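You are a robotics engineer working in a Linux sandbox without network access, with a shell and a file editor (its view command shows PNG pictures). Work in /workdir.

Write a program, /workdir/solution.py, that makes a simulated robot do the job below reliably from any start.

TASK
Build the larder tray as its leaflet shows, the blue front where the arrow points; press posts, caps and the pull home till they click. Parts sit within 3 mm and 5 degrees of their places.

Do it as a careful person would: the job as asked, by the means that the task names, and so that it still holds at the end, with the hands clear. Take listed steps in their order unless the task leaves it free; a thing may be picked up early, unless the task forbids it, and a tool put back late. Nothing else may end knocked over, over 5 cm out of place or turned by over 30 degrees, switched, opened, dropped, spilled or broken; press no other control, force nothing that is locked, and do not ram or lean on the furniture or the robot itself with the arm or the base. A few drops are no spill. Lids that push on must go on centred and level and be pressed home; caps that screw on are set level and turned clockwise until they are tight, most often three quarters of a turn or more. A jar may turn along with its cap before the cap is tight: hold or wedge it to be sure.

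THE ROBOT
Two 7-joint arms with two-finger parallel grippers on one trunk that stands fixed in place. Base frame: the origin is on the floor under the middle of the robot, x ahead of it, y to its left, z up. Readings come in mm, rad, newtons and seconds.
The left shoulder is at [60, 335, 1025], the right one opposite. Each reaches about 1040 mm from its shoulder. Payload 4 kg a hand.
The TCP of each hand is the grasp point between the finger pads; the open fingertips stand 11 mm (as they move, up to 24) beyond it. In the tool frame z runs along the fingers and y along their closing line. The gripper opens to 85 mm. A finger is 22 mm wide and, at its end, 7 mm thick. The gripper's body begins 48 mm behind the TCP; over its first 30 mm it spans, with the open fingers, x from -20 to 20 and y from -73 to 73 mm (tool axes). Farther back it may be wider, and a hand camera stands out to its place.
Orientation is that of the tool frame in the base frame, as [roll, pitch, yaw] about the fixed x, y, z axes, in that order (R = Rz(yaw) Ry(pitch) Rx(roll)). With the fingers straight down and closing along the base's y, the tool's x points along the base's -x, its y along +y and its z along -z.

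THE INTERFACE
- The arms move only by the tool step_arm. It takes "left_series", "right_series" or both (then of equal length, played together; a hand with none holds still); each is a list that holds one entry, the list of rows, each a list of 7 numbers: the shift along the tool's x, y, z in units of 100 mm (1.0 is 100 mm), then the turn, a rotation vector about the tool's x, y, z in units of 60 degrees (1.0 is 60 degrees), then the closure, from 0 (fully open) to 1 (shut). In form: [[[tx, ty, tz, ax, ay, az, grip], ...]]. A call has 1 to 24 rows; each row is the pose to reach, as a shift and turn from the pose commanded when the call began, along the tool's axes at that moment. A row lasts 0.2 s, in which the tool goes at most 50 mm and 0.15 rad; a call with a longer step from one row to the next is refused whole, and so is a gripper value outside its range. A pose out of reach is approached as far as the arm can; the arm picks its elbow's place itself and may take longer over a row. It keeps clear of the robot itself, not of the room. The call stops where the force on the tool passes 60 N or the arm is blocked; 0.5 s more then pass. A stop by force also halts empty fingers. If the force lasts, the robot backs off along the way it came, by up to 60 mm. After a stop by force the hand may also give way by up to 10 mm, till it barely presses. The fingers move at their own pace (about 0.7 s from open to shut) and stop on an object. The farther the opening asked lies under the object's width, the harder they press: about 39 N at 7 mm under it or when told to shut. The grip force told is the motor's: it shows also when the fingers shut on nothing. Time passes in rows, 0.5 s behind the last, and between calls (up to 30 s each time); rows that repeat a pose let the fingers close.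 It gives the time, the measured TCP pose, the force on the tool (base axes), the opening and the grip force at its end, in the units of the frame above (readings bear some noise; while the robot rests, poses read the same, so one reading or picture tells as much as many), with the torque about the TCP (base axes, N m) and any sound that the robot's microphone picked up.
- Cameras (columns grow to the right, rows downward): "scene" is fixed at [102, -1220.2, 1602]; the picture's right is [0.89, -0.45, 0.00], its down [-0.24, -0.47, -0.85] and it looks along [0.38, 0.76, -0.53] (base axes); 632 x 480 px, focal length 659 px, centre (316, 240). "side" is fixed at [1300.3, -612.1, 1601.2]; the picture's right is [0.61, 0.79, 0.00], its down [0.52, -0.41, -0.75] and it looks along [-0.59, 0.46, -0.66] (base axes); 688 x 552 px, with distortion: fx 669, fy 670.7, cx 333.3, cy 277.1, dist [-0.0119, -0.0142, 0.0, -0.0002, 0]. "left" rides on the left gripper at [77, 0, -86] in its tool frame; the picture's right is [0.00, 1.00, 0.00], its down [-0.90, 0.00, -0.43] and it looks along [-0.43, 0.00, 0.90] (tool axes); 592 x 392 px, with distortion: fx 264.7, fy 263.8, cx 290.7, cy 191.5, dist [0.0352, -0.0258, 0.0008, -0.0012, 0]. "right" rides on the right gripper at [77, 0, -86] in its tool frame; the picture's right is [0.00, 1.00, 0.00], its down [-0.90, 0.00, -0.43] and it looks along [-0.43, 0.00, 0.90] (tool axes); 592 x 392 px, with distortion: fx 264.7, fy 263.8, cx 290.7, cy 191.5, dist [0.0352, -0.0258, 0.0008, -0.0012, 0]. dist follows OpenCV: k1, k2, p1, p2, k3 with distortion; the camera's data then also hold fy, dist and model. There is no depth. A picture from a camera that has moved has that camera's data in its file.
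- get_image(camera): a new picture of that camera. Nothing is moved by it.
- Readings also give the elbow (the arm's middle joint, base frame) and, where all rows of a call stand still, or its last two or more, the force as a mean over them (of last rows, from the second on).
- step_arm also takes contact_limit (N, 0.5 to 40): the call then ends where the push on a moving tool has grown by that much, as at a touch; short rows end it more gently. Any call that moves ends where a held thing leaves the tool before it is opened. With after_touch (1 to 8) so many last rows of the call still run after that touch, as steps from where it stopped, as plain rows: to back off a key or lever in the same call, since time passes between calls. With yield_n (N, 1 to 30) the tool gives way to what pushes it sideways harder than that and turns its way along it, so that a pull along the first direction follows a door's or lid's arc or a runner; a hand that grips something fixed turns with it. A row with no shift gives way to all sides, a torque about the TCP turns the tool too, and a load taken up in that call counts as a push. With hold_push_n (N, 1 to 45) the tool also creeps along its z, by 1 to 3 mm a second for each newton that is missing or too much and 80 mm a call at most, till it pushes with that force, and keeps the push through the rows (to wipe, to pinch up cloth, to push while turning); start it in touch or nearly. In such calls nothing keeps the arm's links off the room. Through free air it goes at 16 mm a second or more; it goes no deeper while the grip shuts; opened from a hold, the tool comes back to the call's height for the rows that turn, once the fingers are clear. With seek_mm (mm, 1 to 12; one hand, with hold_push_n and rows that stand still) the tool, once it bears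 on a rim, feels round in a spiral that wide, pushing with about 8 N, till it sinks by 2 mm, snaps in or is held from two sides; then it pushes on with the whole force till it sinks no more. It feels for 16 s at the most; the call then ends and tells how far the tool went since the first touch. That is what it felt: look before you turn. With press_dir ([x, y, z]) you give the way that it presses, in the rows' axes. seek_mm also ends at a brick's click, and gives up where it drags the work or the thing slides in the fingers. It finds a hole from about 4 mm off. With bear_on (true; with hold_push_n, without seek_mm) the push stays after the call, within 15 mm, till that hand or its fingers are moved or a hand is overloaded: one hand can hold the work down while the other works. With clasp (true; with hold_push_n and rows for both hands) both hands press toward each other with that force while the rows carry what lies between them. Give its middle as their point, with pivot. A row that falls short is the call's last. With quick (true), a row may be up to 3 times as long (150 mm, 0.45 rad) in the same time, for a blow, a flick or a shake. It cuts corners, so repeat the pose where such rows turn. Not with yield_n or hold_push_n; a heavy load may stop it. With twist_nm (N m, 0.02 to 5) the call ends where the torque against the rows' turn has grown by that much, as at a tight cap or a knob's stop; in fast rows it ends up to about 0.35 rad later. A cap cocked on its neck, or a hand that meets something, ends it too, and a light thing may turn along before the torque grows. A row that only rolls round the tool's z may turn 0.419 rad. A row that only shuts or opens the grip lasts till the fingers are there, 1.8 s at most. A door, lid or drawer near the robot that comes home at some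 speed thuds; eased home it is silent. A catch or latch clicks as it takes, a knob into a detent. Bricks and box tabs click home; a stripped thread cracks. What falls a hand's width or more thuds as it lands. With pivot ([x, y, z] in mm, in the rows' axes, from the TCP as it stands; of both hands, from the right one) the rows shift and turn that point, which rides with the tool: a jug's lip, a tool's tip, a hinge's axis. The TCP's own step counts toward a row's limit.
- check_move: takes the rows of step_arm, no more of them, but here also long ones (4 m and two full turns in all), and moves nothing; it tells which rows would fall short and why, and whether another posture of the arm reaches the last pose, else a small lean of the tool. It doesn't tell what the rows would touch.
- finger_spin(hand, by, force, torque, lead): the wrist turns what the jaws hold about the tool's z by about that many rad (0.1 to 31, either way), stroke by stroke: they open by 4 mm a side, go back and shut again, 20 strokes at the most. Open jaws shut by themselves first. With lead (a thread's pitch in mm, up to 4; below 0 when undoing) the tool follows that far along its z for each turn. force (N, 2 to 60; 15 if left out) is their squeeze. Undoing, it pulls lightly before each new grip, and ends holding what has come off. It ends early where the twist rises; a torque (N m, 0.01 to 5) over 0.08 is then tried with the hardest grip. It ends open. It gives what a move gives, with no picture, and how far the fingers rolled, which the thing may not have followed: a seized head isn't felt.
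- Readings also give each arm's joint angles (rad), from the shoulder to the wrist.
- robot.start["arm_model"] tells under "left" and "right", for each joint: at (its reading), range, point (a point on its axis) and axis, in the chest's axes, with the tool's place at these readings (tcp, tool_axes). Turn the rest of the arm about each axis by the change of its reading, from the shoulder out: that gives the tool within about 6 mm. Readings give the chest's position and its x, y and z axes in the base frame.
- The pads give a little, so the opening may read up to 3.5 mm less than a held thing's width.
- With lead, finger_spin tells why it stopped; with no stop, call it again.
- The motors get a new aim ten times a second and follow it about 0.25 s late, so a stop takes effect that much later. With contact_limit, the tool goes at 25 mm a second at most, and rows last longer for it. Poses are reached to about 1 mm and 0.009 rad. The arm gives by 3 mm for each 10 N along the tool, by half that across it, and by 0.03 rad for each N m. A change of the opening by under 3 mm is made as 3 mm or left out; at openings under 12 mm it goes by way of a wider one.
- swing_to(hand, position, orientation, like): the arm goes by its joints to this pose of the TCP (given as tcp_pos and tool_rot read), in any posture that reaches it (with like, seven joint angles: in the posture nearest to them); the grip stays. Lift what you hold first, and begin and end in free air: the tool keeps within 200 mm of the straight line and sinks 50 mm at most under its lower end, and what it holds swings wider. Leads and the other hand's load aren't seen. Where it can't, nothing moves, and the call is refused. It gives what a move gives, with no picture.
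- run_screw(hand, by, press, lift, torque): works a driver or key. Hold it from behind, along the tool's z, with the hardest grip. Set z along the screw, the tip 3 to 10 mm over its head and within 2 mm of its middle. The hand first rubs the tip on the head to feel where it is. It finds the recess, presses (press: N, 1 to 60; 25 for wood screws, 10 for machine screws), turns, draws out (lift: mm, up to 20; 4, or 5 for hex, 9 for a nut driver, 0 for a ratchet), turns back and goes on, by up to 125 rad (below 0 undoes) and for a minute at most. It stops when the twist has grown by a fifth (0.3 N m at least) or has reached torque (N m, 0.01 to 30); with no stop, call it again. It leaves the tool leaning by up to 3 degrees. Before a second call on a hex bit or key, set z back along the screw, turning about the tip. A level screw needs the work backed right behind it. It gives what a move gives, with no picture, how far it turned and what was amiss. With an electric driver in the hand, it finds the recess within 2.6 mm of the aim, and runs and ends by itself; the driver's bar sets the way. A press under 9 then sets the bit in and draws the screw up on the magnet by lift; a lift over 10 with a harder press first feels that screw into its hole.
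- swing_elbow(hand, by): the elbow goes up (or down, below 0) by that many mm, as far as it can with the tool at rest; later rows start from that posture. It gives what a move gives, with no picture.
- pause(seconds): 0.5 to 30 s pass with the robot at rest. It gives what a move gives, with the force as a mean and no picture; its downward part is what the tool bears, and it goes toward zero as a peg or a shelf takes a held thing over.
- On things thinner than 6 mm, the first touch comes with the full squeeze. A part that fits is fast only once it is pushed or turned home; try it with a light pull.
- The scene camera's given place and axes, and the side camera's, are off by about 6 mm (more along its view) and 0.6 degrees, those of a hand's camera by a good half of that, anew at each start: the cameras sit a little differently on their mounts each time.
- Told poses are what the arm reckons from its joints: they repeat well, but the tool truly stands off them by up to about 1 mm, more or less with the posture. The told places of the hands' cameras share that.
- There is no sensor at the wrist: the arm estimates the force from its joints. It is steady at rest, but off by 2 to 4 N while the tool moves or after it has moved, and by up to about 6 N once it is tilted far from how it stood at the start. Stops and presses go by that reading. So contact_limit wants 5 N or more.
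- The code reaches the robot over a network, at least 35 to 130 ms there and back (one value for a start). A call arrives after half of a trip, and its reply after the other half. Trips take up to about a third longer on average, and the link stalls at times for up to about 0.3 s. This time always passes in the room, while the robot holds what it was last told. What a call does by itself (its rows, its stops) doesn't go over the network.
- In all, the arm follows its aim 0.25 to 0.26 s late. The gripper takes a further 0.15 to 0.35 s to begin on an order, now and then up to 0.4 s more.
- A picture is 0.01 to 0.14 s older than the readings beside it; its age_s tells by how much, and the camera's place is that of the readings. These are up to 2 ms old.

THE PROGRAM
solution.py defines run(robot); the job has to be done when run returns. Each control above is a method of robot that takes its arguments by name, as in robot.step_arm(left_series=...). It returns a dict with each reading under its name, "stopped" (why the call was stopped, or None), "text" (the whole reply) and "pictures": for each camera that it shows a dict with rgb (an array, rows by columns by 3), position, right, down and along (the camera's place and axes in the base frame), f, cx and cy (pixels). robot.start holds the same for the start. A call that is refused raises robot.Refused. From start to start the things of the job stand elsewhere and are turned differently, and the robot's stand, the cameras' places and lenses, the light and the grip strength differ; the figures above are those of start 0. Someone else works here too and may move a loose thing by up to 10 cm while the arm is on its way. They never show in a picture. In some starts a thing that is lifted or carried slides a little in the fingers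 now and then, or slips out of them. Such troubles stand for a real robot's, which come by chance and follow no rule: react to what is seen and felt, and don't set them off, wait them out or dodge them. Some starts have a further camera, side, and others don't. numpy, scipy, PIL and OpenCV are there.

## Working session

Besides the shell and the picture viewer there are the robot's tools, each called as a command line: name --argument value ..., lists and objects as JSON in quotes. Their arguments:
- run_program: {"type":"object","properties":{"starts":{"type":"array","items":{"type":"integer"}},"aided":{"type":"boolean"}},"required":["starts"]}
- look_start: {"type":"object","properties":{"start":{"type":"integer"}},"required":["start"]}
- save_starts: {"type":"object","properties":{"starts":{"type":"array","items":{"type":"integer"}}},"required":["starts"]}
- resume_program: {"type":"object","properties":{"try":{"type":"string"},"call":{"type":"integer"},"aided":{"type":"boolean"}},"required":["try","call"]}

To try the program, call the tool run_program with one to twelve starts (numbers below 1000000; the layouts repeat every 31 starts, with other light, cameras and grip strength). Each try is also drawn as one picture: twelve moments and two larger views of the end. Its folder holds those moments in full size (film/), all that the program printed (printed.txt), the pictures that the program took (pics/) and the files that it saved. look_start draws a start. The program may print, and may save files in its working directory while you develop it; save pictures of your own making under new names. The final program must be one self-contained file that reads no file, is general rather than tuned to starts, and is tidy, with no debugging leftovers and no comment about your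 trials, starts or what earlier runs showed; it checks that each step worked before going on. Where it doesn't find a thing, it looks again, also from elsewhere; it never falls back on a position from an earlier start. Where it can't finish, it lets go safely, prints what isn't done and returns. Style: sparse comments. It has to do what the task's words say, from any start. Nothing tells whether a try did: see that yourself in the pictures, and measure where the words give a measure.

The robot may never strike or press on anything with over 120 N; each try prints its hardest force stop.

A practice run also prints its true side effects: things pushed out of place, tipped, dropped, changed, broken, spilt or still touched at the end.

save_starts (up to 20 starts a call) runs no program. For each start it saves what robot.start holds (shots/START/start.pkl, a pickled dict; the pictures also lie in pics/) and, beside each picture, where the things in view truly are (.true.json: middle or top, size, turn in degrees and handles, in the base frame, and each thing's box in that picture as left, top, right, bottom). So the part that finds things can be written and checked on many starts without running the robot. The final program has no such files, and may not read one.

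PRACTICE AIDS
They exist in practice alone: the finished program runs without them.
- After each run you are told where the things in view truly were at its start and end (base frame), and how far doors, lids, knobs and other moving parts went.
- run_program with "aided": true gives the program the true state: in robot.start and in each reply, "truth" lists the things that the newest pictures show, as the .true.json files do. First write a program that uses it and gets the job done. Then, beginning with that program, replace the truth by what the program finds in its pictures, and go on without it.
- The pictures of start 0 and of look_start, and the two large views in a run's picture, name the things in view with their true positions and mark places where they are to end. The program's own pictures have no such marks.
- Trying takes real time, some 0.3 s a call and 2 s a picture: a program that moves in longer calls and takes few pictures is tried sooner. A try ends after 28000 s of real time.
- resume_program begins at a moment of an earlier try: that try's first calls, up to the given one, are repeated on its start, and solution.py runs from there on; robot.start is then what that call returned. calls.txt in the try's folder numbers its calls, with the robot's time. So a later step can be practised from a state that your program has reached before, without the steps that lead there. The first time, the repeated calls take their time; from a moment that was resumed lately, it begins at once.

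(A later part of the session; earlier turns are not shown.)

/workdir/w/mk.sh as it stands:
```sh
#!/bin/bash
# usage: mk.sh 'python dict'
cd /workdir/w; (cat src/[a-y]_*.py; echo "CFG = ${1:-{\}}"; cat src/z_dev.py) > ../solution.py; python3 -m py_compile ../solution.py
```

```bash
cd /workdir/w; sed -n 308,625p src/d_job.py
```

```text
        return share > 0.55 and gap(part.solids, self.solids(part)) < 6

    def find_again(self, part):
        """Looks for the part round the place where it was last, then all over the table."""
        frame = self.base.pose
        likely = [frame @ place for place in (part.seat, part.home) if place is not None]
        spots = [] if part.kind is CAP else [(x, y) for x, y in LOOKOUTS]
        if part.pose is not None:
            likely.append(part.pose)
            spots.insert(0, np.clip(apply(inv(frame), part.centre)[:2], *TABLE))
        for x, y in spots:
            part.pose, views, clues = None, [], []
            for distance in (300, max(180, 1.6 * part.kind.half[X])):
                spot = apply(frame, [x, y, 30]) if part.pose is None else part.centre
                views += self.look_round(spot, distance, part)
                clues += [Clues(view, part, frame, self.things(part)) for view in views[len(clues):]]
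                if clues:
                    part.pose = guess_part(clues, frame, self.solids(part), likely)
                    likely.append(part.pose)
            if clues and self.settle(views, part):
                return
        part.pose = None
        if part.kind is not CAP:
            raise Setback(f'{part.name} is lost')

    def sort_panels(self):
        """Takes the blue one of the two panels for the front. Their top edges show the colour best."""
        back, front = [part for part in self.parts if part.kind is PANEL]
        edge = [[(x, y, PANEL.top) for y in (-2, 0, 2)] for x in range(-70, 41, 5)]
        for distance in (240, 300, 200):
            view = self.overlook((back.centre + front.centre) / 2 + [-20, 0, 45], distance)
            lead = np.median(np.subtract(*(blueness(view.colour(apply(p.pose, edge))).max(1) for p in (front, back))))
            if lead < -0.06:
                back.home, front.home, back.pose, front.pose = front.home, back.home, front.pose, back.pose
            if abs(lead) > 0.06:
                return
        raise Setback('the blue front was not found')

    def find_base(self):
        for arm in self.arms:
            arm.jaws(85)
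            arm.swing_home()
        for arm, x, inward in [(arm, x, inward) for x, inward in ((110, 370), (40, 170)) for arm in self.arms]:
            self.travel(arm, at(x, -arm.side * inward, 30) @ arm.park)
            views = [self.look(arm)]
            self.base.pose = guess_base(views[0])
            search(views, self.base, self.solids(self.base), self.base.pose, spread(5, 5, 12, 0, 0, 2))
            group = [self.base], self.base.pose, spread(9, 9, 20, 0, 0, 3)
            if adjust(views, [group], self.solids, (5, 3, 2))[self.base] > 0.6:
                return views
            self.base.pose = None
            self.park(arm)
        raise Setback('the base plate was not found')

    def calibrate(self):
        """Finds the base plate and, from several views of it, how each camera sits on its hand."""
        views = self.find_base()
        for rise, enough in ((0, 0.7), (40, 0.6)):
            self.lay_out()
            middle = self.base.pose[:3, 3]
            for arm in self.arms:
                spun = [at(*middle + [-75, 40 * arm.side, 165]) @ lean(8) @ turn(Z, spin) for spin in (-60, 60)]
                for tool in [aimed(middle, 280, lean(25)), *spun, aimed(middle, 270, lean(55))]:
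                    if self.try_travel(arm, at(z=rise) @ tool):
                        views.append(self.look(arm))
                self.park(arm)
            group = [self.base], self.base.pose, spread(9, 9, 9, 0, 0, 1)
            share = adjust(views, [group], self.solids, (12, 9, 7, 5, 3, 2, 1.5), calibrate=True)[self.base]
            if share > enough and len(views) > 8:
                return self.lay_out()
        raise Setback('the cameras could not be calibrated')

    def lay_out(self):
        self.fixtures.pose = self.base.pose
        for part in self.parts:
            if part.done or part.home is not None:
                part.pose = self.base.pose @ (part.seat if part.done else part.home)

    def tray(self):
        """The base and the posts that are fast in it, as a group to fit."""
        posts = [part for part in self.parts if part.done and part.kind is POST]
        return [self.base, *posts], self.base.pose, spread(0.8, 0.8, 0, 0, 0, 0.2)

    def fit(self, views, part, frame, sigma, good=GOOD_MATCH):
        """Fits a part near its expected pose, together with the tray; tells whether it was there."""
        adjust(views, [self.tray()], self.solids, (4, 2))
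        expected = part.pose
        best = POOR_MATCH, expected
        for widen in (1, 3, 7):
            part.pose = expected
            search(views, part, self.solids(part), frame, sigma * widen, 3 + 3 * widen)
            share = adjust(views, [self.tray(), ([part], frame, sigma * widen)], self.solids, (2.5, 2, 1.5))[part]
            if share > best[0] + 0.03:
                best = share, part.pose
            if best[0] > good:
                break
        part.pose = best[1]
        return best[0] > POOR_MATCH

    def measure(self, arm, afresh=False):
        """Finds how the held part sits in the fingers."""
        part, views = arm.load, [self.look(each) for each in self.arms]
        play = arm.pose @ at(z=12), spread(2.5, 0.6, 2.5, 0.5, 2, 0.4)
        seen = self.fit(views, part, *play)
        if afresh and slide(views, part, self.solids(part)):
            seen = self.fit(views, part, *play)
        if not seen:
            raise Setback(f'{part.name} was not seen in the fingers')
        arm.hold = inv(arm.pose) @ part.pose

    def watch(self, arm, part, tools):
        """Sends the other hand to where its camera best shows the part that arm holds at these poses."""
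        helper, world = self.other(arm), self.solids(part)
        ghosts = [Thing(part.name, part.kind, pose=tool @ arm.hold) for tool in tools]
        busy = [np.concatenate([arm.hand(tool), arm.links(tool)]) for tool in tools]
        own = [self.last_view[arm].imagined(tool, arm.hand(tool)[:-1]) for tool in tools]
        taken = np.concatenate([*busy, *(ghost.solids for ghost in ghosts), arm.hand(at(z=60) @ tools[0]), arm.links()])
        target, options = np.mean([ghost.centre for ghost in ghosts], 0), []
        for bearing, pitch, distance in itertools.product(range(-30, 106, 15), (48, 60, 72), (210, 260, 330)):
            tool = aimed(target, distance, lean(pitch, -helper.side * bearing))
            hand = helper.hand(tool, 85)
            if helper.easy(tool) and gap(hand, world) > 15 and gap(np.concatenate([hand, helper.links(tool)]), taken) > 30:
                views = [self.last_view[helper].imagined(tool, np.concatenate([hand[:-1], b])) for b in busy]
                options.append((sum(doubt(pair, ghost, world) for *pair, ghost in zip(own, views, ghosts)), tool))
        helper.open_wide()
        if not any(self.try_travel(helper, tool) for _, tool in sorted(options, key=lambda option: option[0])[:20]):
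            raise Setback(f'{part.name} cannot be watched')

    # -------- handling

    def seats(self, part):
        return [(0, part.seat @ turn(Z, angle)) for angle in part.kind.turns]

    def resting_places(self):
        """Free places on the board for a cap: upright or, at a price, on its edge."""
        turns = [turn(Z, angle) for angle in CAP.turns]
        on_edge = [a @ at(6, 0, CAP.high[X]) @ turn(Y, -90) @ b for a in turns for b in turns]
        spots = [at(-150, y, BOARD_TOP) for y in range(-360, 361, 60)]
        return [(price + 0.04 * abs(spot[1, 3] - best), spot @ pose) for spot in spots
                if gap(self.base.pose @ spot @ boxes((-25, 25, -38, 38, 2, 30)), self.solids()) > 0
                for price, best, poses in ((0, 0, turns), (60, -300, on_edge)) for pose in poses]

    def repeats(self, tool):
        return sum(max(apart(tool, earlier)) < 18 for earlier in self.tried)

    def plan(self, part, goals, world=None):
        """The easiest way to take the part straight to one of the goals, each a price and a pose in the kit's frame."""
        kind, options, best = part.kind, [], None
        world = self.solids(part) if world is None else world
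        for grip, arm in itertools.product(grips(kind), self.arms):
            tool = part.pose @ grip.approach
            if tool[Z, Z] < -0.3 and arm.easy(tool) and arm.reaches(shifted(tool, upward(tool), 60)) and self.repeats(tool) < 3:
                options.append((grip.cost + arm.effort(tool) + 10 * self.repeats(tool), arm, tool, grip))
        for first, arm, tool, grip in sorted(options, key=lambda option: option[0]):
            if best and first >= best.cost:
                break
            way, other = upward(tool), self.other(arm)
            path = [tool, shifted(tool, way, 25), shifted(tool, way, 60), at(z=35) @ shifted(tool, way, 60)]
            room = gap(np.concatenate([arm.hand(tool, grip.width), *(arm.hand(pose, grip.opening) for pose in path)]), world)
            if room < 1.5 or gap(arm.whole(path[2]), other.whole(other.park)) < 35:
                continue
            for price, goal in goals:
                seat = self.base.pose @ goal
                swing = apart(tool, seat @ grip.pose)[1]
                cost = first + price + 0.05 * swing
                if swing < 140 and not (best and cost >= best.cost):
                    cost += delivery_cost(arm, kind, seat, grip.pose, world, room)
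                    best = cheapest([best, cost < math.inf and Plan(cost, arm, grip, goal, way, np.array([0, 0, 1]))])
        return best

    def deliveries(self, arm, part, goals):
        """The plans by which the arm could mount the part if it were handed to it, cheapest first."""
        kind, world, plans = part.kind, self.solids(part), []
        for grip, (price, goal) in itertools.product(grips(kind), goals):
            cost = math.inf if grip.roll else grip.cost + price + delivery_cost(arm, kind, self.base.pose @ goal, grip.pose, world)
            if cost < math.inf:
                plans += [Plan(cost, arm, replace(grip, pose=kind.turned(X, angle) @ grip.pose), goal) for angle in kind.tumbles]
        return sorted(plans, key=lambda plan: plan.cost)

    def fingertips(self, part, points):
        """Yields the arms and poses that put shut fingertips on the first point and have room at the others too."""
        world = self.solids(part)
        for arm, pitch, yaw in itertools.product(self.arms, range(15, 55, 5), (0, 45, 90)):
            slant = lean(pitch, heading(self.base.pose) - arm.side * yaw) @ at(11, 0, -tip(0))
            tools = [at(*point) @ slant for point in points]
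            if all(arm.easy(at(z=25) @ tool) and arm.reaches(tool) and gap(arm.hand(tool, 0), world) > 1.5 for tool in tools):
                yield arm, tools[0]

    def drag_line(self, part, drag):
        """The way of the part's top if it can be dragged so far and still rests on something, else None."""
        world, rise = self.solids(part), abs(part.pose[Z, :3])
        shifts = np.outer(np.linspace(0, 1, 2 + int(norm(drag) / 20)), drag)
        end = at(*drag - [0, 0, 3.5]) @ part.pose @ at(*part.kind.middle) @ np.diag([*part.kind.half, 1])
        halves = [end @ at(*0.6 * sign * axis) @ np.diag([*1 - 0.6 * axis, 1]) for axis in np.eye(3)[rise < 0.5] for sign in SIGNS]
        spot = apply(inv(self.base.pose), end[:3, 3])[:2]
        line = part.centre + [0, 0, part.kind.half[rise.argmax()] / rise.max()] + shifts
        sound = (rise.max() > 0.95 and (spot > TABLE[0] + 25).all() and (spot < TABLE[1] - 25).all()
                 and all(gap(at(*shift + [0, 0, 2.5]) @ part.solids, world) > -1 for shift in shifts[1:])
                 and all(gap(half[None], world) < 0 for half in halves) and any(self.fingertips(part, line)))
        return line if sound else None

    def rescue(self, part, goals, reach=0):
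        """Searches for a way to lift a part from wherever it has fallen, best so that the other hand can take it over.

        With a reach, the part may first be dragged by up to that distance.
        """
        world, elite = self.solids(part), []
        takers = {arm: self.deliveries(self.other(arm), part, goals)[:300:7] for arm in self.arms}
        draggable = functools.lru_cache(None)(lambda *drag: self.drag_line(part, np.array(drag)) is not None)

        def rate(numbers, bar):
            grip, arm = odd_grip(part.kind, numbers), self.arms[int(numbers[8] > 0)]
            if not grip or grip.cost > bar or (part.pose @ grip.approach)[Z, Z] > -0.15:
                return None
            drag = np.r_[3 * np.round(reach / 3 * numbers[11:] * abs(numbers[11:])), 0]
            tool, solids = at(*drag) @ part.pose @ grip.approach, at(*drag) @ part.solids
            way, lift, back = -tool[:3, Z], unit([*0.6 * numbers[9:11] ** 3, 1]), tool @ at(z=-60)
            strain = sum(arm.excess(pose, (75, 112, 140)) for pose in (tool, back, shifted(tool, lift, 40)))
            cost = grip.cost + arm.effort(tool) + 30 * (1 - lift[Z]) + 40 * self.repeats(tool) + 3 * strain + 0.05 * norm(drag)
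            if cost > bar:
                return None
            poses = [shifted(tool, way, mm) for mm in (0, 15, 35, 60)] + [at(z=mm) @ back for mm in (20, 50)]
            hands = [arm.hand(pose, grip.opening) for pose in poses]
            hands += [arm.hand(shifted(tool, lift, mm), grip.width + 2) for mm in (0, 12, 30, 55)]
            ample = 7 if reach else 4
            room = min(gap(np.concatenate(hands), world, ample), gap(arm.links(back), world, 20) - 13)
            graze = gap(np.concatenate([shifted(solids, lift, mm) for mm in (6, 14, 25, 40, 60)]), world, 0)
            sound = room > 0.6 and not strain
            cost += 3 * (ample - room) + 12 * max(0, 1.5 - room) - 4 * graze + 30 * (not sound)
            if cost > bar or reach and not draggable(*drag):
                return None
            cost += next((0.3 * plan.cost for plan in takers[arm] if compatible(grip, plan.grip)), 40)
            return cost, numbers, sound and Plan(cost, arm, grip, None, way, lift, drag)

        samples = self.rng.uniform(-1, 1, (40000 if reach else 12000, 13))
        for size in np.geomspace(0.25, 0.03, 20 if reach else 10):
            for numbers in samples:
                rating = rate(numbers, elite[-1][0] if len(elite) == 40 else math.inf)
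                elite = sorted(elite + [rating] * bool(rating), key=lambda rating: rating[0])[:40]
            if not elite:
                break
            parents = np.array([numbers for _, numbers, _ in elite])[self.rng.integers(len(elite), size=600)]
            samples = np.clip(parents + self.rng.normal(size=parents.shape) * size * (self.rng.random(parents.shape) < 0.5), -1, 1)
        return cheapest(plan for _, _, plan in elite)

    def touch(self, part, points):
        """Brings shut fingertips to just above the first point; returns the arm and its pose on that point."""
        options = list(self.fingertips(part, points))
        if not options:
            raise Setback(f'no fingertip can reach {part.name}')
        arm, tool = min(options, key=lambda option: sum(apart(option[0].aim, option[1])))
        arm.jaws(0)
        self.travel(arm, at(z=25) @ tool)
        arm.move(at(z=2) @ tool, speed=8)
        return arm, tool

    def drag_clear(self, part, goals):
        """Draws a part that lies flat to where it can be gripped, with a fingertip on its top."""
        plan = self.rescue(part, goals, 150)
        if not plan:
            raise Setback(f'{part.name} cannot be gripped')
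        arm, tool = self.touch(part, self.drag_line(part, plan.drag))
        end = at(*plan.drag) @ tool
        arm.move(arm.sunk(tool, 8), speed=3, touching=True)
        arm.move(arm.sunk(end, 8), speed=6, touching=True)
        arm.move(at(z=1) @ end, at(z=40) @ end, speed=10)
        part.pose = at(*plan.drag) @ part.pose

    def at_home(self, part):
        return part.home is not None and norm(apply(self.base.pose @ part.home, part.kind.middle) - part.centre) < 8

    def pick(self, part, goals):
        """Looks at the part from close by, grips it and lifts it. Returns the arm and the goal that its grip suits."""
        self.handled = part
        for _ in range(3):
            plan, before = self.plan(part, goals) or self.rescue(part, goals), part.pose
            if not plan:
                self.drag_clear(part, goals)
                raise Setback(f'{part.name} had to be drawn clear')
            arm, grip = plan.arm, plan.grip
            self.tried.append(part.pose @ grip.approach)
            self.park(self.other(arm))
            if arm.tangled():
                self.park(arm)
            arm.jaws(grip.opening)
            self.travel(arm, shifted(part.pose @ grip.approach, plan.way, 60))
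            play = ((part.pose, spread(2.5, 1.5, 0.3, 0, 0, 0.7)) if self.at_home(part) else
                    (at(*part.centre), spread(1.2, 1.2, 0.3, 0.3, 0.3, 1), GOOD_MATCH if part.kind is CAP else POOR_MATCH))
            if not self.fit([self.look(arm)], part, *play):
                raise Setback(f'{part.name} was not found')
            if max(apart(before, part.pose)) < 5:
                break
        tool, at_home = part.pose @ grip.approach, self.at_home(part)
        if not self.wrist_allows(plan, part):
            raise Setback(f'the wrist could not carry {part.name} from there')
        arm.move(shifted(tool, plan.way, 30), speed=20, rest=0)
        blocked = arm.move(tool, speed=10, contact_limit=10) and apart(arm.pose, tool)[0] > 2.5
        if not blocked and arm.take(part, grip):
            lifts = [arm.drawn_in(shifted(arm.aim, plan.lift, mm)) for mm in range(28, 30 if at_home else 160, 20)]
            free = next((k for k, pose in enumerate(lifts) if gap(arm.body(pose), self.solids(part)) > 12), len(lifts))
            if not arm.move(*lifts[:free + 1], speed=10, contact_limit=8):
                return arm, plan.goal
            arm.move(tool, speed=5, touching=True)
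            arm.let_go(plan.way)
            raise Setback(f'{part.name} is stuck')
        arm.move(shifted(tool, plan.way, 50), speed=15)
        raise Setback(f'the fingers missed {part.name}')

    def wrist_allows(self, plan, part):
        """A loaded hand cannot change its posture, so the way to the goal must be open before it grips."""
        arm = plan.arm
        if plan.goal is None:
            return True
        over = at(z=max(part.kind.gates) + HOVER) @ self.base.pose @ plan.goal @ upright(part.kind, plan.grip).pose
        lifted = at(z=max(0, over[Z, 3] - arm.aim[Z, 3])) @ arm.aim
        if arm.can_follow([arm.drawn_in(pose) for pose in steps(lifted, over, 48, 8.2)], alone=True):
            return True
        self.park(arm)
```

```bash
cd /workdir/w; cat src/z_dev.py; cat src/c_arm.py
```

```text
# ======================= dev harness =======================
import pickle, os, time, json, traceback
np.set_printoptions(precision=2, suppress=True, linewidth=200)
LOG = open('log.txt', 'w')
def log(*a): print(*a, file=LOG, flush=True)
def say(*a): log(*a); print(*a, flush=True)
class Spy:
    def __init__(s, robot):
        s.r, s.start, s.Refused, s.n, s.truth, s.t = robot, robot.start, robot.Refused, 0, robot.start.get('truth'), robot.start['t']
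        s.log = open('moves.txt', 'w'); s.busy = 0
    def __getattr__(s, name):
        f = getattr(s.r, name)
        def call(**kw):
            t0 = time.time(); r = f(**kw); s.busy += time.time() - t0; s.n += 1; s.truth = r.get('truth', s.truth); s.t = r.get('t', s.t)
            ex = ' | '.join(l for l in r['text'].split('\n') if not l.startswith(('left_', 'right_', 'chest', 't:', 'head pan')) and 'joints allow' not in l and l.strip()) if name != 'get_image' else ''
            if name == 'check_move':
                if 'every row' not in r['text']: log(f'   [{s.n}] check: {r["text"][:300]}')
                return r
            for h in ('left', 'right'):
                if h + '_series' in kw or kw.get('hand') == h:
                    print(s.n, s.t, name, h[0], len(kw.get(h + '_series', [[]])[0]), 'p', r[h + '_tcp_pos'], 'f', r[h + '_ft_force'], 'w', r[h + '_opening'], r[h + '_finger_force'], 'q', np.array(r[h + '_joint angles']), 'e', np.round(r[h + '_elbow']).astype(int), ex[:300], file=s.log, flush=True)
            if ex and 'stops so far' not in ex[:14]: (log if ex == 'heard: snap' else say)(f'   [{s.n}] {ex[:200]}')
            return r
        return call
def true_of(part):
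    if not SPY.truth or part.pose is None: return ''
    c = part.centre; t = min(SPY.truth, key=lambda t: norm(c - t['centre']))
    return f"true{np.array(t['centre']) - c} yaw {t['yaw']} tilt {t.get('tilt')}" if norm(c - t['centre']) < 25 else ''
NPIC = [0]
_adjust = adjust
LAST = {}; SH = []
def adjust(*a, **k):
    r = _adjust(*a, **k); LAST.update(r); SH.append(round(list(r.values())[-1], 2)); return r
def dump(job, views, things, tag):
    ims = []
    for v in views:
        im = cv2.resize(v.image.astype(np.uint8), None, fx=2, fy=2, interpolation=cv2.INTER_CUBIC)
        for th in things:
            if th.pose is None: continue
            P, _ = v.visible(th, job.solids(th))
            if len(P):
                for u in v.project(apply(th.pose, P)): cv2.circle(im, (int(round(u[0] * 2 + .5)), int(round(u[1] * 2 + .5))), 1, (255, 0, 0) if th is things[0] else (0, 255, 0), -1)
        ims.append(im)
    cv2.imwrite(f'v{SPY.n:04d}_{tag}.jpg'.replace(' ', ''), (np.hstack(ims) if len(ims) < 3 else cv2.resize(np.vstack([np.hstack((ims + [ims[0] * 0] * 2)[i:i + 3]) for i in range(0, len(ims), 3)]), None, fx=.6, fy=.6, interpolation=cv2.INTER_AREA))[..., ::-1], [cv2.IMWRITE_JPEG_QUALITY, 85])
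def snapshot(job):
    return {'things': [(t.pose, t.seat, t.done) for t in [job.base, job.fixtures, *job.parts]],
            'arms': [(a.eye, a.aim, a.closure, job.parts.index(a.load) if a.load else None, a.hold) for a in job.arms], 'grips': [a.grip and (a.grip.cost, a.grip.pose, a.grip.patch, a.grip.roll, a.grip.width, a.grip.opening) for a in job.arms], 'handled': job.handled and job.parts.index(job.handled)}
def restore(job, S):
    for t, v in zip([job.base, job.fixtures, *job.parts], S['things']): t.pose, t.done = v[0], v[2]
    for t, v in zip(job.parts, S['things'][2:]): t.seat = v[1]
    if CFG.get('relay'): job.lay_out()
    for a, v in zip(job.arms, S['arms']):
        a.eye, a.aim, a.closure, k, a.hold = v; a.load = None if k is None else job.parts[k]
    for a, g in zip(job.arms, S.get('grips', [None] * 2)): a.grip = g and Grip(*g)
_look = Job.look
def look(self, arm):
    v = _look(self, arm)
    pickle.dump({'pic': v.lens, 'arm': arm.name, 'hands': v.hands, 'tool': arm.pose, 'state': snapshot(self), 'truth': SPY.truth}, open(f'p{SPY.n:04d}.pkl', 'wb'))
    return v
Job.look = look
_fit = Job.fit
def fit(self, views, part, *a, **k):
    before = part.pose; ok = _fit(self, views, part, *a, **k)
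    seat = min((self.base.pose @ g for _, g in self.seats(part)), key=lambda s: apart(s, part.pose)[1]); U = spread(1, 1, 1, 1, 1, 1)
    e = between(seat, part.pose) / U
    m = between(before, part.pose) / U
    (say if norm(m[:3]) > 4.5 or norm(m[3:]) > 3 or LAST.get(part, 0) < 0.6 else log)(f'  fit[{SPY.n}] t={SPY.t:.0f} {part.name} q={LAST.get(part, 0):.2f}/{LAST.get(self.base, 0):.2f} moved{between(before, part.pose) / U}', f'seat{e}' if norm(e[:2]) < 30 else '', true_of(part))
    dump(self, views, [part, *self.tray()[0]], part.name)
    return ok
Job.fit = fit
def planner(name):
    f = getattr(Job, name)
    def plan(self, part, *a):
        t = time.time(); P = f(self, part, *a); out = say if name == 'rescue' else log
        if P:
            g = P.grip; tool = part.pose @ g.approach
            out(f'  {name} {part.name}: {P.arm.name} cost {P.cost:.0f}/{g.cost:.0f} w {g.width:.0f}/{g.opening:.0f} roll {g.roll:.0f} dir {tool[:3, 2]} patch {(g.patch[:3, 3] - part.kind.middle).round()} strain {np.array(P.arm.strain(tool)).round()} drag {P.drag} ({time.time() - t:.0f}s)')
        else: out(f'  {name} {part.name}: none')
        return P
    setattr(Job, name, plan)
planner('plan'); planner('rescue')
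_settle = Job.settle
def settle(self, views, part):
    rough = part.pose; SH.clear(); ok = _settle(self, views, part); B = inv(self.base.pose); U = spread(1, 1, 1, 1, 1, 1)
    r = sum(c.rate((part.pose @ at(*part.kind.middle))[None], .5) for c in CL[-len(views):]).ravel()
    say(f'  settle[{SPY.n}] {part.name} {ok} shares {np.array(SH[2::2])} odds {r[0] / r[2]:.2f} at {apply(B, part.centre).round()} up {part.pose[Z, :3]} gap {gap(part.solids, self.solids(part)):.1f} moved {norm(part.centre - apply(rough, part.kind.middle)):.0f} {true_of(part)}')
    dump(self, views, [part], 'settle'); pickle.dump((self.parts.index(part), part.pose, ok), open(f'f{SPY.n:04d}.pkl', 'wb'))
    return ok
Job.settle = settle
CL = []
_guess = guess_part
def guess_part(clues, *a):
    CL[:] = clues; pose = _guess(clues, *a); r = sum(c.rate((pose @ at(*clues[0].kind.middle))[None], .5) for c in clues).ravel()
    log(f'  guess[{SPY.n}] {apply(inv(a[0]) @ pose, clues[0].kind.middle).round()} {r.round()}'); return pose
_hand_over = Job.hand_over
def hand_over(self, giver, goals):
    keep(self, 'hand-over'); taker, goal = _hand_over(self, giver, goals); g = taker.grip
    say(f'  handed[{SPY.n}] to {taker.name} w {g.width:.0f} cost {g.cost:.0f} goal {goal is not None}'); return taker, goal
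Job.hand_over = hand_over
_place = Job.place
def place(self, arm, goal, gates):
    part = arm.load; drops = CFG.get('drop', {}).get(part.name)
    if drops and len(gates) == len(part.kind.gates) and norm(goal[:2, 3] - part.seat[:2, 3]) < 1:
        share = drops.pop(0); end = over_seat(arm, part.kind, self.base.pose @ goal, arm.hold, gates[0] + HOVER)
        if part.kind in (CAP, PULL) and share > 0:
            way = []; self.try_travel = lambda a, g: way.append(g); self.skirt(arm, end); del self.try_travel
            start = arm.aim; poses = []
            for g in way + [end]: poses += self.route(arm, g) or []; arm.aim = poses[-1]
            arm.aim = start
        else: poses = self.route(arm, end)
        n = max(1, round(abs(share) * len(poses)))
        if n > 1: arm.move(*poses[:n - 1], speed=48, rest=0)
        arm.closure = float(np.clip(1 - (arm.opening + 25) / 85, 0, 1)); arm.load = None
        rows = poses[n - 1:n + 2]; arm.move(*rows, speed=48, rest=2); part.pose = arm.pose @ arm.hold
        raise Setback(f'{part.name} dropped on purpose at {n}/{len(poses)}')
    _place(self, arm, goal, gates)
Job.place = place
_locate = Job.locate_cap
def locate_cap(self, spot):
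    n = SPY.n; pose = _locate(self, spot); B = inv(self.base.pose); q = [v for k, v in LAST.items() if k.name == 'cap'][-1:]
    (say if pose is None else log)(f'  cap[{n}-{SPY.n}] spot {apply(B, spot).round()} q {np.array(q)}', None if pose is None else f'{apply(B @ pose, [0, 0, 6])} up {pose[:3, 2]} {true_of(Thing("c", CAP, pose=pose))}')
    return pose
Job.locate_cap = locate_cap
def keep(job, tag):
    pickle.dump(snapshot(job), open(f's{SPY.n:04d}.pkl', 'wb')); log(f'== {tag} call {SPY.n} t={SPY.t} real={time.time() - T0:.0f} robot={SPY.busy:.0f}')
_mount = Job.mount
class Halt(BaseException): pass
def mount(self, part):
    if part.done or part.name in CFG.get('skip', []): part.done = part.done or None; return
    if CFG.pop('recover', 0): self.handled = part; raise Setback('resumed after a setback')
    keep(self, part.name)
    if part.name == CFG.get('stop'): raise Halt
    _mount(self, part)
Job.mount = mount
_recover = Job.recover
def recover(self):
    keep(self, 'setback')
    if CFG.get('halt') and not any(w in WHY[0] for w in ('purpose', 'resumed', 'slipped', 'drawn clear')):
        CFG['halt'] -= 1
        if not CFG['halt']: raise Halt
    _recover(self)
Job.recover = recover
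WHY = ['']
def _init(self, *a):
    Exception.__init__(self, *a); WHY[0] = a[0]; log('  setback at call', SPY.n); log(*a, ' < '.join(f.name for f in traceback.extract_stack()[-2:-9:-1]))
Setback.__init__ = _init
_build = Job.build
def build(self):
    try: _build(self)
    except Setback: raise
    except Exception: say(traceback.format_exc()[-900:]); raise
Job.build = build
_calibrate = Job.calibrate
def calibrate(job):
    if SPY.start['t'] > 0:
        restore(job, pickle.load(open(CFG['state'], 'rb'))); SPY.n = CFG.get('n') or int(CFG['state'][-8:-4])
        P = pickle.load(open('/workdir/shots/0/start.pkl', 'rb'))['pictures']
        for a in job.arms: job.last_view[a] = View(a, P[a.name], None)
        Job.sort_panels = Job.clear_caps = lambda s: None
    else:
        _calibrate(job); log(job.base.pose[:3, 3], heading(job.base.pose), [a.eye[:3] for a in job.arms])
Job.calibrate = calibrate
_run = run
def run(robot):
    global SPY, T0
    T0 = time.time(); SPY = Spy(robot)
    try: _run(SPY)
    except Halt: say('halted')
    say('end', SPY.n, round(time.time() - T0))
# ---------------------------------------------------------------- the arms

UPPER_ARM, FOREARM, HAND, REACH = 420.8, 314.4, 309.5, 728
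SHOULDER_STIFFNESS = 6e5    # N mm / rad
PARK_JOINTS = [0, 0.12, 0, 1.92, 0, 0.66, 0]


def tip(opening):
    """How far the fingertips stand beyond the TCP."""
    return math.sqrt(57.5 ** 2 - (opening / 2 - 5.7) ** 2) - 33


@functools.lru_cache(None)
def hand_solids(opening):
    """The hand's boxes in the tool frame; the last one holds the camera."""
    h, t = opening / 2, tip(opening)
    swing = math.acos((h - 5.7) / 57.5) - 56.8 * DEG
    solids = []
    for s in SIGNS:
        knuckle, joint = (0, s * (30.6 + 31.7 * math.cos(swing)), 31.7 * math.sin(swing) - 83.5), (0, s * (h + 25.5), t - 49)
        solids += [boxes((-11, 11, s * h, s * (h + 8), t - 38, t)),
                   beam((0, s * (h + 7), t - 4), joint, 9, 6), beam(joint, knuckle, 14, 7),
                   beam((0, s * (h + 7.5), t - 38), (0, s * 13, -78), 20, 7), beam(knuckle, (0, s * 30, -84), 8, 9)]
    return np.concatenate(solids + [boxes(
        (-20, 20, -43, 43, -100, -48), (-39, 39, -27, 27, -200, -85), (-27, 27, -39, 39, -200, -85),
        (-46, 46, -46, 46, -350, -200), (30, 76, -47, 47, -168, -138), (35, 103, -14, 14, -118, -79))])


def upward(tool):
    """The way up in the plane of the finger pads."""
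    return unit([0, 0, 1] - tool[Z, Y] * tool[:3, Y])


def shifted(tool, way, distance):
    return at(*distance * way) @ tool


def aimed(target, distance, orientation):
    """Tool pose that shows the target a little above the picture's middle, clear of the fingers."""
    return at(*(target - apply(orientation @ CAMERA, [0, -0.1 * distance, distance]))) @ orientation


class Link:
    """Calls the robot's controls and listens for clicks."""

    def __init__(self, robot):
        self.robot, self.start, self.clicked = robot, robot.start, False

    def __call__(self, control, **arguments):
        try:
            reply = getattr(self.robot, control)(**arguments)
        except self.robot.Refused as refusal:
            raise Setback(f'{control} was refused: {refusal}') from None
        self.clicked |= bool(re.search('heard:.*(snap|click)', reply['text']))
        return reply


class Arm:
    def __init__(self, robot, name):
        self.robot, self.name = robot, name
        self.side = 1 if name == 'left' else -1
        joints = robot.start['arm_model'][name]['point']
        self.shoulder = np.add(robot.start['chest position'], [joints[0][0], joints[0][1], joints[1][2]])
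        self.park = at(self.shoulder[0] + 420, self.shoulder[1] + 160 * self.side, self.shoulder[2] + 20) @ lean(25)
        self.eye = np.zeros(9)
        self.closure = 0.0
        self.load = self.hold = self.grip = None    # the held part, its measured pose in the tool frame, the planned grip
        self.read(robot.start)
        self.aim = self.pose

    def read(self, reply):
        self.pose = at(*reply[f'{self.name}_tcp_pos'])
        self.pose[:3, :3] = Rotation.from_euler('xyz', reply[f'{self.name}_tool_rot']).as_matrix()
        self.force = np.array(reply[f'{self.name}_ft_force'])
        self.opening = float(np.clip(reply[f'{self.name}_opening'], 0, 85))
        self.joints = np.array(reply[f'{self.name}_joint angles'])
        self.elbow = np.array(reply[f'{self.name}_elbow'])
        if self.load:
            self.load.pose = self.pose @ self.hold

    def hand(self, tool=None, opening=None):
        return (self.pose if tool is None else tool) @ hand_solids(round(self.opening if opening is None else opening))

    def body(self, tool):
        held = [tool @ self.hold @ self.load.kind.solids] if self.load else []
        return np.concatenate([self.hand(tool), *held])

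    def links(self, tool=None):
        """Boxes of the upper arm and forearm, as they stand or as they would for a tool pose."""
        elbow = self.elbow if tool is None else self.elbow_for(tool)
        wrist = apply(self.pose if tool is None else tool, [0, 0, -HAND])
        return np.concatenate([beam(self.shoulder, elbow, 55, 55), beam(elbow, wrist, 50, 50)])

    def whole(self, tool):
        return np.concatenate([self.body(tool), self.links(tool)])

    def stretch(self, tool):
        return tool[:3, 3] - HAND * tool[:3, 2] - self.shoulder

    def elbow_for(self, tool):
        line = self.stretch(tool)
        length = min(norm(line), REACH)
        line /= norm(line)
        up = np.array([0, 0, 1]) - line[Z] * line
        out = (UPPER_ARM ** 2 - FOREARM ** 2 + length ** 2) / (2 * length)
        return self.shoulder + out * line + math.sqrt(max(0, UPPER_ARM ** 2 - out ** 2)) * up / norm(up)

    def reaches(self, tool):
        return 290 < norm(self.stretch(tool)) <= REACH

    def strain(self, tool):
        """How far the wrist must bend upward, bend in all, and twist, in degrees."""
        line = self.stretch(tool)
        fore = (self.shoulder + line - self.elbow_for(tool)) / FOREARM
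        hinge = np.array([-line[Y], line[X], 0]) / math.hypot(line[X], line[Y])
        local = np.array([np.cross(fore, hinge), -hinge, fore]) @ tool[:3, :3]
        return (math.asin(np.clip(local[0, 2], -1, 1)) / DEG, math.acos(np.clip(local[2, 2], -1, 1)) / DEG,
                abs(math.atan2(local[1, 0] - local[0, 1], local[0, 0] + local[1, 1])) / DEG)

    def easy(self, tool):
        return self.reaches(tool) and not self.excess(tool, (50, 108, 125))

    def excess(self, tool, limits):
        return max(0, norm(self.stretch(tool)) - REACH) + np.maximum(0, np.subtract(self.strain(tool), limits)).sum()

    def effort(self, tool):
        raised, _, twist = self.strain(tool)
        slant = math.acos(np.clip(-tool[Z, Z], -1, 1)) / DEG
        return 0.15 * max(0, raised + 10) + 0.15 * max(0, twist - 45) + 0.8 * max(0, slant - 52)

    def drawn_in(self, tool):
        """The pose, shifted level towards the shoulder as far as needed to be in reach."""
        line = self.stretch(tool)
        excess = max(0, 1 - math.sqrt(max(0, REACH ** 2 - line[Z] ** 2)) / math.hypot(line[X], line[Y]))
        return at(*-excess * line[:2]) @ tool

    def sunk(self, tool, force):
        """The pose to aim at for a downward push at this one: the arm gives way about its shoulder."""
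        x, y = tool[:2, 3] - self.shoulder[:2]
        frame = at(*self.shoulder) @ turn(Z, math.atan2(y, x) / DEG)
        return about(frame, turn(Y, force * math.hypot(x, y) / SHOULDER_STIFFNESS / DEG)) @ tool

    def series(self, poses):
        rows = [[*map(float, between(self.aim, pose) / spread(100, 100, 100, 60, 60, 60)), self.closure] for pose in poses]
        return {f'{self.name}_series': [rows]}

    def can_follow(self, poses, alone=False):
        text = self.robot('check_move', **self.series(poses[::-math.ceil(len(poses) / 24)][::-1]))['text']
        if alone and 'meet the other arm' in text:
            return True
        shortfalls = re.findall(r'short by ([\d.]+) mm and ([\d.]+) rad', text)
        return 'at its end' not in text and all(float(mm) < 3 and float(rad) < 0.02 for mm, rad in shortfalls)

    def tangled(self):
        return self.joints[5] < 0 or (abs(self.joints[[2, 4, 6]]) > [1.3, 1.1, 2.2]).any()

    def move(self, *poses, speed=40, rest=1, touching=False, **options):
        """Goes through the poses in straight lines. Returns True if a contact limit ended the move."""
        rows = [row for a, b in zip((self.aim, *poses), poses) for row in steps(a, b, speed, 8.2)]
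        rows += rows[-1:] * rest
        for first in range(0, len(rows), 24):
            chunk = rows[first:first + 24]
            reply = self.robot('step_arm', **self.series(chunk), **options)
            self.read(reply)
            short = 'out of reach' in reply['text'] and apart(self.pose, chunk[-1])[0] > 1.5
            self.aim = self.pose if reply['stopped'] or short else chunk[-1]
            if self.load and (self.opening < 1.5 or 'left the tool' in reply['text']):
                name, self.load = self.load.name, None
                raise Setback(f'{name} slipped out of the fingers')
            if reply['stopped'] and 'contact_limit' in options:
                return True
            if reply['stopped'] or short:
                raise Setback(f'the {self.name} arm was stopped ({reply["stopped"] or "out of reach"})')
        if rest and not touching:
            # The robot's own aim is not told: follow it through the readings, averaging out joint friction.
            distance, angle = apart(self.aim, self.pose)
            self.aim = self.aim @ rigid(between(self.aim, self.pose) * (1 if distance > 1.5 or angle > 0.5 else 0.4))
        return False

    def jaws(self, opening):
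        self.closure = float(np.clip(1 - opening / 85, 0, 1))
        self.move(self.aim, rest=0)
        if abs(self.opening - opening) > 3:
            self.move(self.aim, rest=2, touching=True)

    def take(self, part, grip):
        """Shuts the jaws on the part; tells whether they hold it."""
        self.jaws(0)
        if -3.5 < self.opening - grip.width < 1.5 + 0.4 * abs(grip.roll):
            self.load, self.hold, self.grip = part, inv(grip.pose), grip
            part.pose = self.pose @ self.hold
        else:
            self.jaws(grip.opening)
        return bool(self.load)

    def let_go(self, way=None):
        self.load = None
        self.jaws(self.opening + 9.5)
        self.move(self.drawn_in(shifted(self.aim, upward(self.aim) if way is None else way, 50)), speed=15)

    def open_wide(self):
        if self.opening < 80 and not self.load:
            self.jaws(85)

    def swing_home(self):
        orientation = Rotation.from_matrix(self.park[:3, :3]).as_euler('xyz')
        self.read(self.robot('swing_to', hand=self.name, position=self.park[:3, 3].tolist(),
                             orientation=orientation.tolist(), like=PARK_JOINTS))
        self.aim = self.pose
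```

```bash
cd /workdir/w; cp -r src src_v6; ./mk.sh '{"state":"/workdir/runs/032_start1/s0635.pkl","halt":4,"drop":{"rail 1":[0.5],"rail 2":[0.75],"cap 1":[0.5],"cap 2":[0.3],"cap 3":[0.8],"pull":[0.4]}}'
```

```text
(no output)
```

resume_program --try "032_start1" --call 635 --aided true

```text
start 1: the program ran to its end; ended at 2357 s after 754 calls; force stops 1, the hardest at 60 N; side effects: wp pull is still touched; picture: runs/033_start1/film.png
truly, at the start (base frame, mm): side pane middle [695.0, 340.0, 785.0], turned 0.0 degrees; gallery rail middle [695.0, 185.0, 770.0], turned 0.0 degrees; side pane middle [695.0, 290.0, 785.0], turned 0.0 degrees; gallery rail middle [695.0, 137.0, 770.0], turned 0.0 degrees; front panel middle [763.0, -498.0, 803.0], turned -90.0 degrees; back panel middle [763.0, -446.0, 803.0], turned -90.0 degrees; long divider middle [695.0, 238.0, 781.0], turned 0.0 degrees; cross divider middle [763.0, -394.0, 781.0], turned -90.0 degrees; cross divider middle [763.0, -342.0, 781.0], turned -90.0 degrees; corner post middle [625.0, -321.0, 811.0], turned -90.0 degrees; post cap middle [539.0, -255.0, 758.0], turned -136.0 degrees; corner post middle [625.0, -377.0, 811.0], turned -90.0 degrees; post cap middle [538.0, -421.0, 758.0], turned -143.0 degrees; corner post middle [625.0, -433.0, 811.0], turned -90.0 degrees; post cap middle [618.0, -536.0, 753.0], turned 7.0 degrees; corner post middle [625.0, -489.0, 811.0], turned -90.0 degrees
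truly, at the end (base frame, mm): side pane middle [625.0, -79.0, 797.0], turned -90.0 degrees; gallery rail middle [805.0, -79.0, 854.0], turned 90.0 degrees; side pane middle [806.0, -79.0, 797.0], turned 90.0 degrees; gallery rail middle [626.0, -79.0, 854.0], turned -90.0 degrees; front panel middle [717.0, 71.0, 815.0], turned 90.0 degrees; back panel middle [715.0, -229.0, 815.0], turned -91.0 degrees; long divider middle [715.0, -79.0, 788.0], turned -90.0 degrees; cross divider middle [715.0, -29.0, 788.0], turned -90.0 degrees; cross divider middle [715.0, -129.0, 788.0], turned -90.0 degrees; corner post middle [806.0, 70.0, 814.0], turned 0.0 degrees; post cap middle [806.0, 70.0, 870.0], turned -91.0 degrees; corner post middle [805.0, -230.0, 814.0], turned 1.0 degrees; post cap middle [625.0, -229.0, 870.0], turned 90.0 degrees; corner post middle [626.0, 71.0, 814.0], turned -90.0 degrees; post cap middle [626.0, 71.0, 870.0], turned 89.0 degrees; corner post middle [625.0, -229.0, 814.0], turned -90.0 degrees
  0.]  
Setback: cap 4 was not found
  settle[1148] cap 4 True shares [0.82 0.82 0.82 0.82] odds 0.17 at [-95. 111.  98.] up [0.02 0.01 1.  ] gap -0.9 moved 1 true[ 0.25 -0.27  0.56] yaw -176.0 tilt 0
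  fit[1178] t=2010 cap 4 q=0.57/0.56 moved[-0.46  0.09 -1.15 -0.04  3.12  0.03] seat[ 0.4   0.11  1.64  0.    3.02 -0.08] true[-0.08  0.36  0.93] yaw 90.0 tilt 5
   [1208] heard: thud
Setback: pull dropped on purpose at 11/28
  settle[1229] pull True shares [0.52 0.56 0.56 0.59] odds 0.78 at [-153.  -20.    0.] up [ 0.97 -0.01  0.26] gap -0.0 moved 2 
  rescue pull: right cost 52/32 w 12/19 roll -0 dir [ 0.12  0.23 -0.97] patch [-4. -1.  0.] strain [-28.  30. 126.] drag [-0.  0.  0.] (23s)
  fit[1233] t=2121 pull q=0.59/0.73 moved[-0.4  -0.07  1.31 -0.34  0.24 -0.04]  
  fit[1246] t=2137 pull q=0.49/0.39 moved[-0.59 -1.58  1.11 -2.85 -4.31 -1.06]  
  handed[1253] to left w 56 cost 5 goal True
  fit[1262] t=2163 pull q=0.69/0.85 moved[  8.95  -0.68   8.15   2.62 -19.42   0.22] seat[  8.74  -1.34  32.5    2.5  -19.28   0.03] 
  fit[1265] t=2166 pull q=0.70/0.77 moved[ 0.49 -0.78  3.29  1.32 -5.09 -0.01] seat[ 0.36 -0.65 26.71  1.27 -4.85  0.17] 
  fit[1268] t=2168 pull q=0.66/0.65 moved[-0.3   0.55  1.42 -0.02 -3.22  0.12] seat[ 0.24  0.55 26.09  0.26 -3.29  0.15] 
  fit[1275] t=2176 pull q=0.51/0.88 moved[ 0.2   0.07  1.36  0.12 -3.89  0.11] seat[ 1.21  0.26 26.07  0.92 -2.96 -0.41] 
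Setback: the left arm was stopped (stopped in row 12 (left hand): the force on the tool passed its limit at 60 N (the readings are from after the stop); the commanded pose is now the measured one)
Setback: pull cannot change hands
  settle[1305] pull True shares [0.56 0.69 0.7  0.65] odds 0.82 at [-42. 488. -22.] up [-0.2   0.01  0.98] gap -0.0 moved 1 
  fit[1311] t=2248 pull q=0.49/0.62 moved[-0.65  0.76 -1.42 -0.01  0.01  0.31]  
  fit[1323] t=2265 pull q=0.74/0.93 moved[ 0.93 -0.37 -0.01 -0.67  6.04 -0.63] seat[-0.09 -2.66 24.75 -0.8   6.14 -0.97] 
  fit[1344] t=2290 pull q=0.56/0.94 moved[ 0.17 -0.22 -0.11  0.14  0.24  0.01] seat[-1.58  0.4  12.28 -0.19  0.94 -0.27] 
  fit[1347] t=2297 pull q=0.49/0.94 moved[-0.07  0.17 -0.06 -0.01 -0.    0.15] seat[-3.28 -0.19 11.6  -0.19  0.83  0.03] 
  fit[1350] t=2299 pull q=0.56/0.93 moved[ 0.21  0.07 -0.1   0.08 -0.18 -0.03] seat[-1.74  0.81 12.34  0.07  0.25  0.12] 
  fit[1357] t=2310 pull q=0.57/0.94 moved[ 0.08  0.15  0.07 -0.05  0.31  0.06] seat[-1.72 -1.35 12.29 -0.09  0.74  0.06] 
Setback: pull does not go in
halted
end 1389 1745
```

```bash
cd /workdir/runs/033_start1; ls | head -30; cat printed.txt | cut -c1-260 | head -80
```

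```text
calls.txt
f0661.pkl
f0751.pkl
f0818.pkl
f0882.pkl
f0959.pkl
f1070.pkl
f1148.pkl
f1229.pkl
f1305.pkl
film
film.png
log.txt
moves.txt
p0646.pkl
p0649.pkl
p0652.pkl
p0655.pkl
p0658.pkl
p0661.pkl
p0665.pkl
p0677.pkl
p0678.pkl
p0691.pkl
p0692.pkl
p0694.pkl
p0695.pkl
p0699.pkl
p0700.pkl
p0703.pkl
  rescue front panel: none
  rescue front panel: left cost 42/39 w 6/25 roll 46 dir [ 0.04 -0.68 -0.73] patch [18.  0. 40.] strain [-31.  56.  41.] drag [ -3. -45.   0.] (24s)
Setback: front panel had to be drawn clear
  settle[661] front panel True shares [0.85 0.85 0.86 0.85] odds 0.83 at [ -1. -63.  47.] up [-0. -1.  0.] gap -1.0 moved 2 true[0.08 0.41 1.73] yaw -90.0 tilt 90
  rescue front panel: right cost 37/37 w 6/29 roll 47 dir [ 0.31 -0.61 -0.73] patch [ 17.  -0. -40.] strain [-46.  81.  18.] drag [ 0. -0.  0.] (8s)
  handed[685] to left w 6 cost 6 goal True
Setback: rail 1 dropped on purpose at 8/16
  settle[751] rail 1 True shares [0.86 0.86 0.86 0.86] odds 0.09 at [ 5. 61. 58.] up [0.36 0.25 0.9 ] gap -1.0 moved 1 true[-0.13 -0.32  0.45] yaw 51.0 tilt 26
  fit[780] t=1352 rail 1 q=0.88/0.66 moved[-0.16 -0.39  0.57 -3.66  0.3  -0.26] seat[ 0.13 -0.58  0.57 -3.66  0.29 -0.22] true[-0.08 -0.23 -0.  ] yaw 90.0 tilt 0
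Setback: rail 2 dropped on purpose at 12/16
  settle[818] rail 2 True shares [0.84 0.84 0.84 0.84] odds 0.36 at [-75.  45.  60.] up [-0.08 -0.17  0.98] gap -0.4 moved 2 true[-0.02 -0.36  1.12] yaw -69.0 tilt 13
  fit[846] t=1472 rail 2 q=0.93/0.68 moved[-0.01  1.    0.23  3.66 -0.05 -0.12] seat[-0.48  1.    0.23  3.66 -0.05 -0.09] true[-1.64 -0.49  0.34] yaw -90.0 tilt 0
   [860] heard: thud
Setback: cap 1 dropped on purpose at 9/18
  settle[882] cap 1 True shares [0.84 0.85 0.85 0.84] odds 0.83 at [-132.  182.   -9.] up [-0.03 -0.01  1.  ] gap -0.0 moved 1 true[-0.65  0.57  0.05] yaw -91.0 tilt 0
   [939] heard: thud
Setback: cap 2 dropped on purpose at 4/14
  settle[959] cap 2 False shares [0.4  0.39 0.38 0.38] odds 0.26 at [  30. -196.   38.] up [-0.66  0.52 -0.54] gap 8.3 moved 7 
  cap[962-971] spot [-174. -543.  -12.] q [0.32] None
  cap[971-980] spot [-133. -549.  -12.] q [0.33] None
Setback: cap 3 dropped on purpose at 14/17
  settle[1070] cap 3 True shares [0.57 0.52 0.51 0.52] odds 0.19 at [-113.  -37.    4.] up [-0.96  0.26  0.04] gap 1.1 moved 5 
  fit[1123] t=1907 cap 4 q=0.45/0.47 moved[ 0.  0.  0. -0. -0.  0.]  
Setback: cap 4 was not found
  settle[1148] cap 4 True shares [0.82 0.82 0.82 0.82] odds 0.17 at [-95. 111.  98.] up [0.02 0.01 1.  ] gap -0.9 moved 1 true[ 0.25 -0.27  0.56] yaw -176.0 tilt 0
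  fit[1178] t=2010 cap 4 q=0.57/0.56 moved[-0.46  0.09 -1.15 -0.04  3.12  0.03] seat[ 0.4   0.11  1.64  0.    3.02 -0.08] true[-0.08  0.36  0.93] yaw 90.0 tilt 5
   [1208] heard: thud
Setback: pull dropped on purpose at 11/28
  settle[1229] pull True shares [0.52 0.56 0.56 0.59] odds 0.78 at [-153.  -20.    0.] up [ 0.97 -0.01  0.26] gap -0.0 moved 2 
  rescue pull: right cost 52/32 w 12/19 roll -0 dir [ 0.12  0.23 -0.97] patch [-4. -1.  0.] strain [-28.  30. 126.] drag [-0.  0.  0.] (23s)
  fit[1233] t=2121 pull q=0.59/0.73 moved[-0.4  -0.07  1.31 -0.34  0.24 -0.04]  
  fit[1246] t=2137 pull q=0.49/0.39 moved[-0.59 -1.58  1.11 -2.85 -4.31 -1.06]  
  handed[1253] to left w 56 cost 5 goal True
  fit[1262] t=2163 pull q=0.69/0.85 moved[  8.95  -0.68   8.15   2.62 -19.42   0.22] seat[  8.74  -1.34  32.5    2.5  -19.28   0.03] 
  fit[1265] t=2166 pull q=0.70/0.77 moved[ 0.49 -0.78  3.29  1.32 -5.09 -0.01] seat[ 0.36 -0.65 26.71  1.27 -4.85  0.17] 
  fit[1268] t=2168 pull q=0.66/0.65 moved[-0.3   0.55  1.42 -0.02 -3.22  0.12] seat[ 0.24  0.55 26.09  0.26 -3.29  0.15] 
  fit[1275] t=2176 pull q=0.51/0.88 moved[ 0.2   0.07  1.36  0.12 -3.89  0.11] seat[ 1.21  0.26 26.07  0.92 -2.96 -0.41] 
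Setback: the left arm was stopped (stopped in row 12 (left hand): the force on the tool passed its limit at 60 N (the readings are from after the stop); the commanded pose is now the measured one)
Setback: pull cannot change hands
  settle[1305] pull True shares [0.56 0.69 0.7  0.65] odds 0.82 at [-42. 488. -22.] up [-0.2   0.01  0.98] gap -0.0 moved 1 
  fit[1311] t=2248 pull q=0.49/0.62 moved[-0.65  0.76 -1.42 -0.01  0.01  0.31]  
  fit[1323] t=2265 pull q=0.74/0.93 moved[ 0.93 -0.37 -0.01 -0.67  6.04 -0.63] seat[-0.09 -2.66 24.75 -0.8   6.14 -0.97] 
  fit[1344] t=2290 pull q=0.56/0.94 moved[ 0.17 -0.22 -0.11  0.14  0.24  0.01] seat[-1.58  0.4  12.28 -0.19  0.94 -0.27] 
  fit[1347] t=2297 pull q=0.49/0.94 moved[-0.07  0.17 -0.06 -0.01 -0.    0.15] seat[-3.28 -0.19 11.6  -0.19  0.83  0.03] 
  fit[1350] t=2299 pull q=0.56/0.93 moved[ 0.21  0.07 -0.1   0.08 -0.18 -0.03] seat[-1.74  0.81 12.34  0.07  0.25  0.12] 
  fit[1357] t=2310 pull q=0.57/0.94 moved[ 0.08  0.15  0.07 -0.05  0.31  0.06] seat[-1.72 -1.35 12.29 -0.09  0.74  0.06] 
Setback: pull does not go in
halted
end 1389 1745
```

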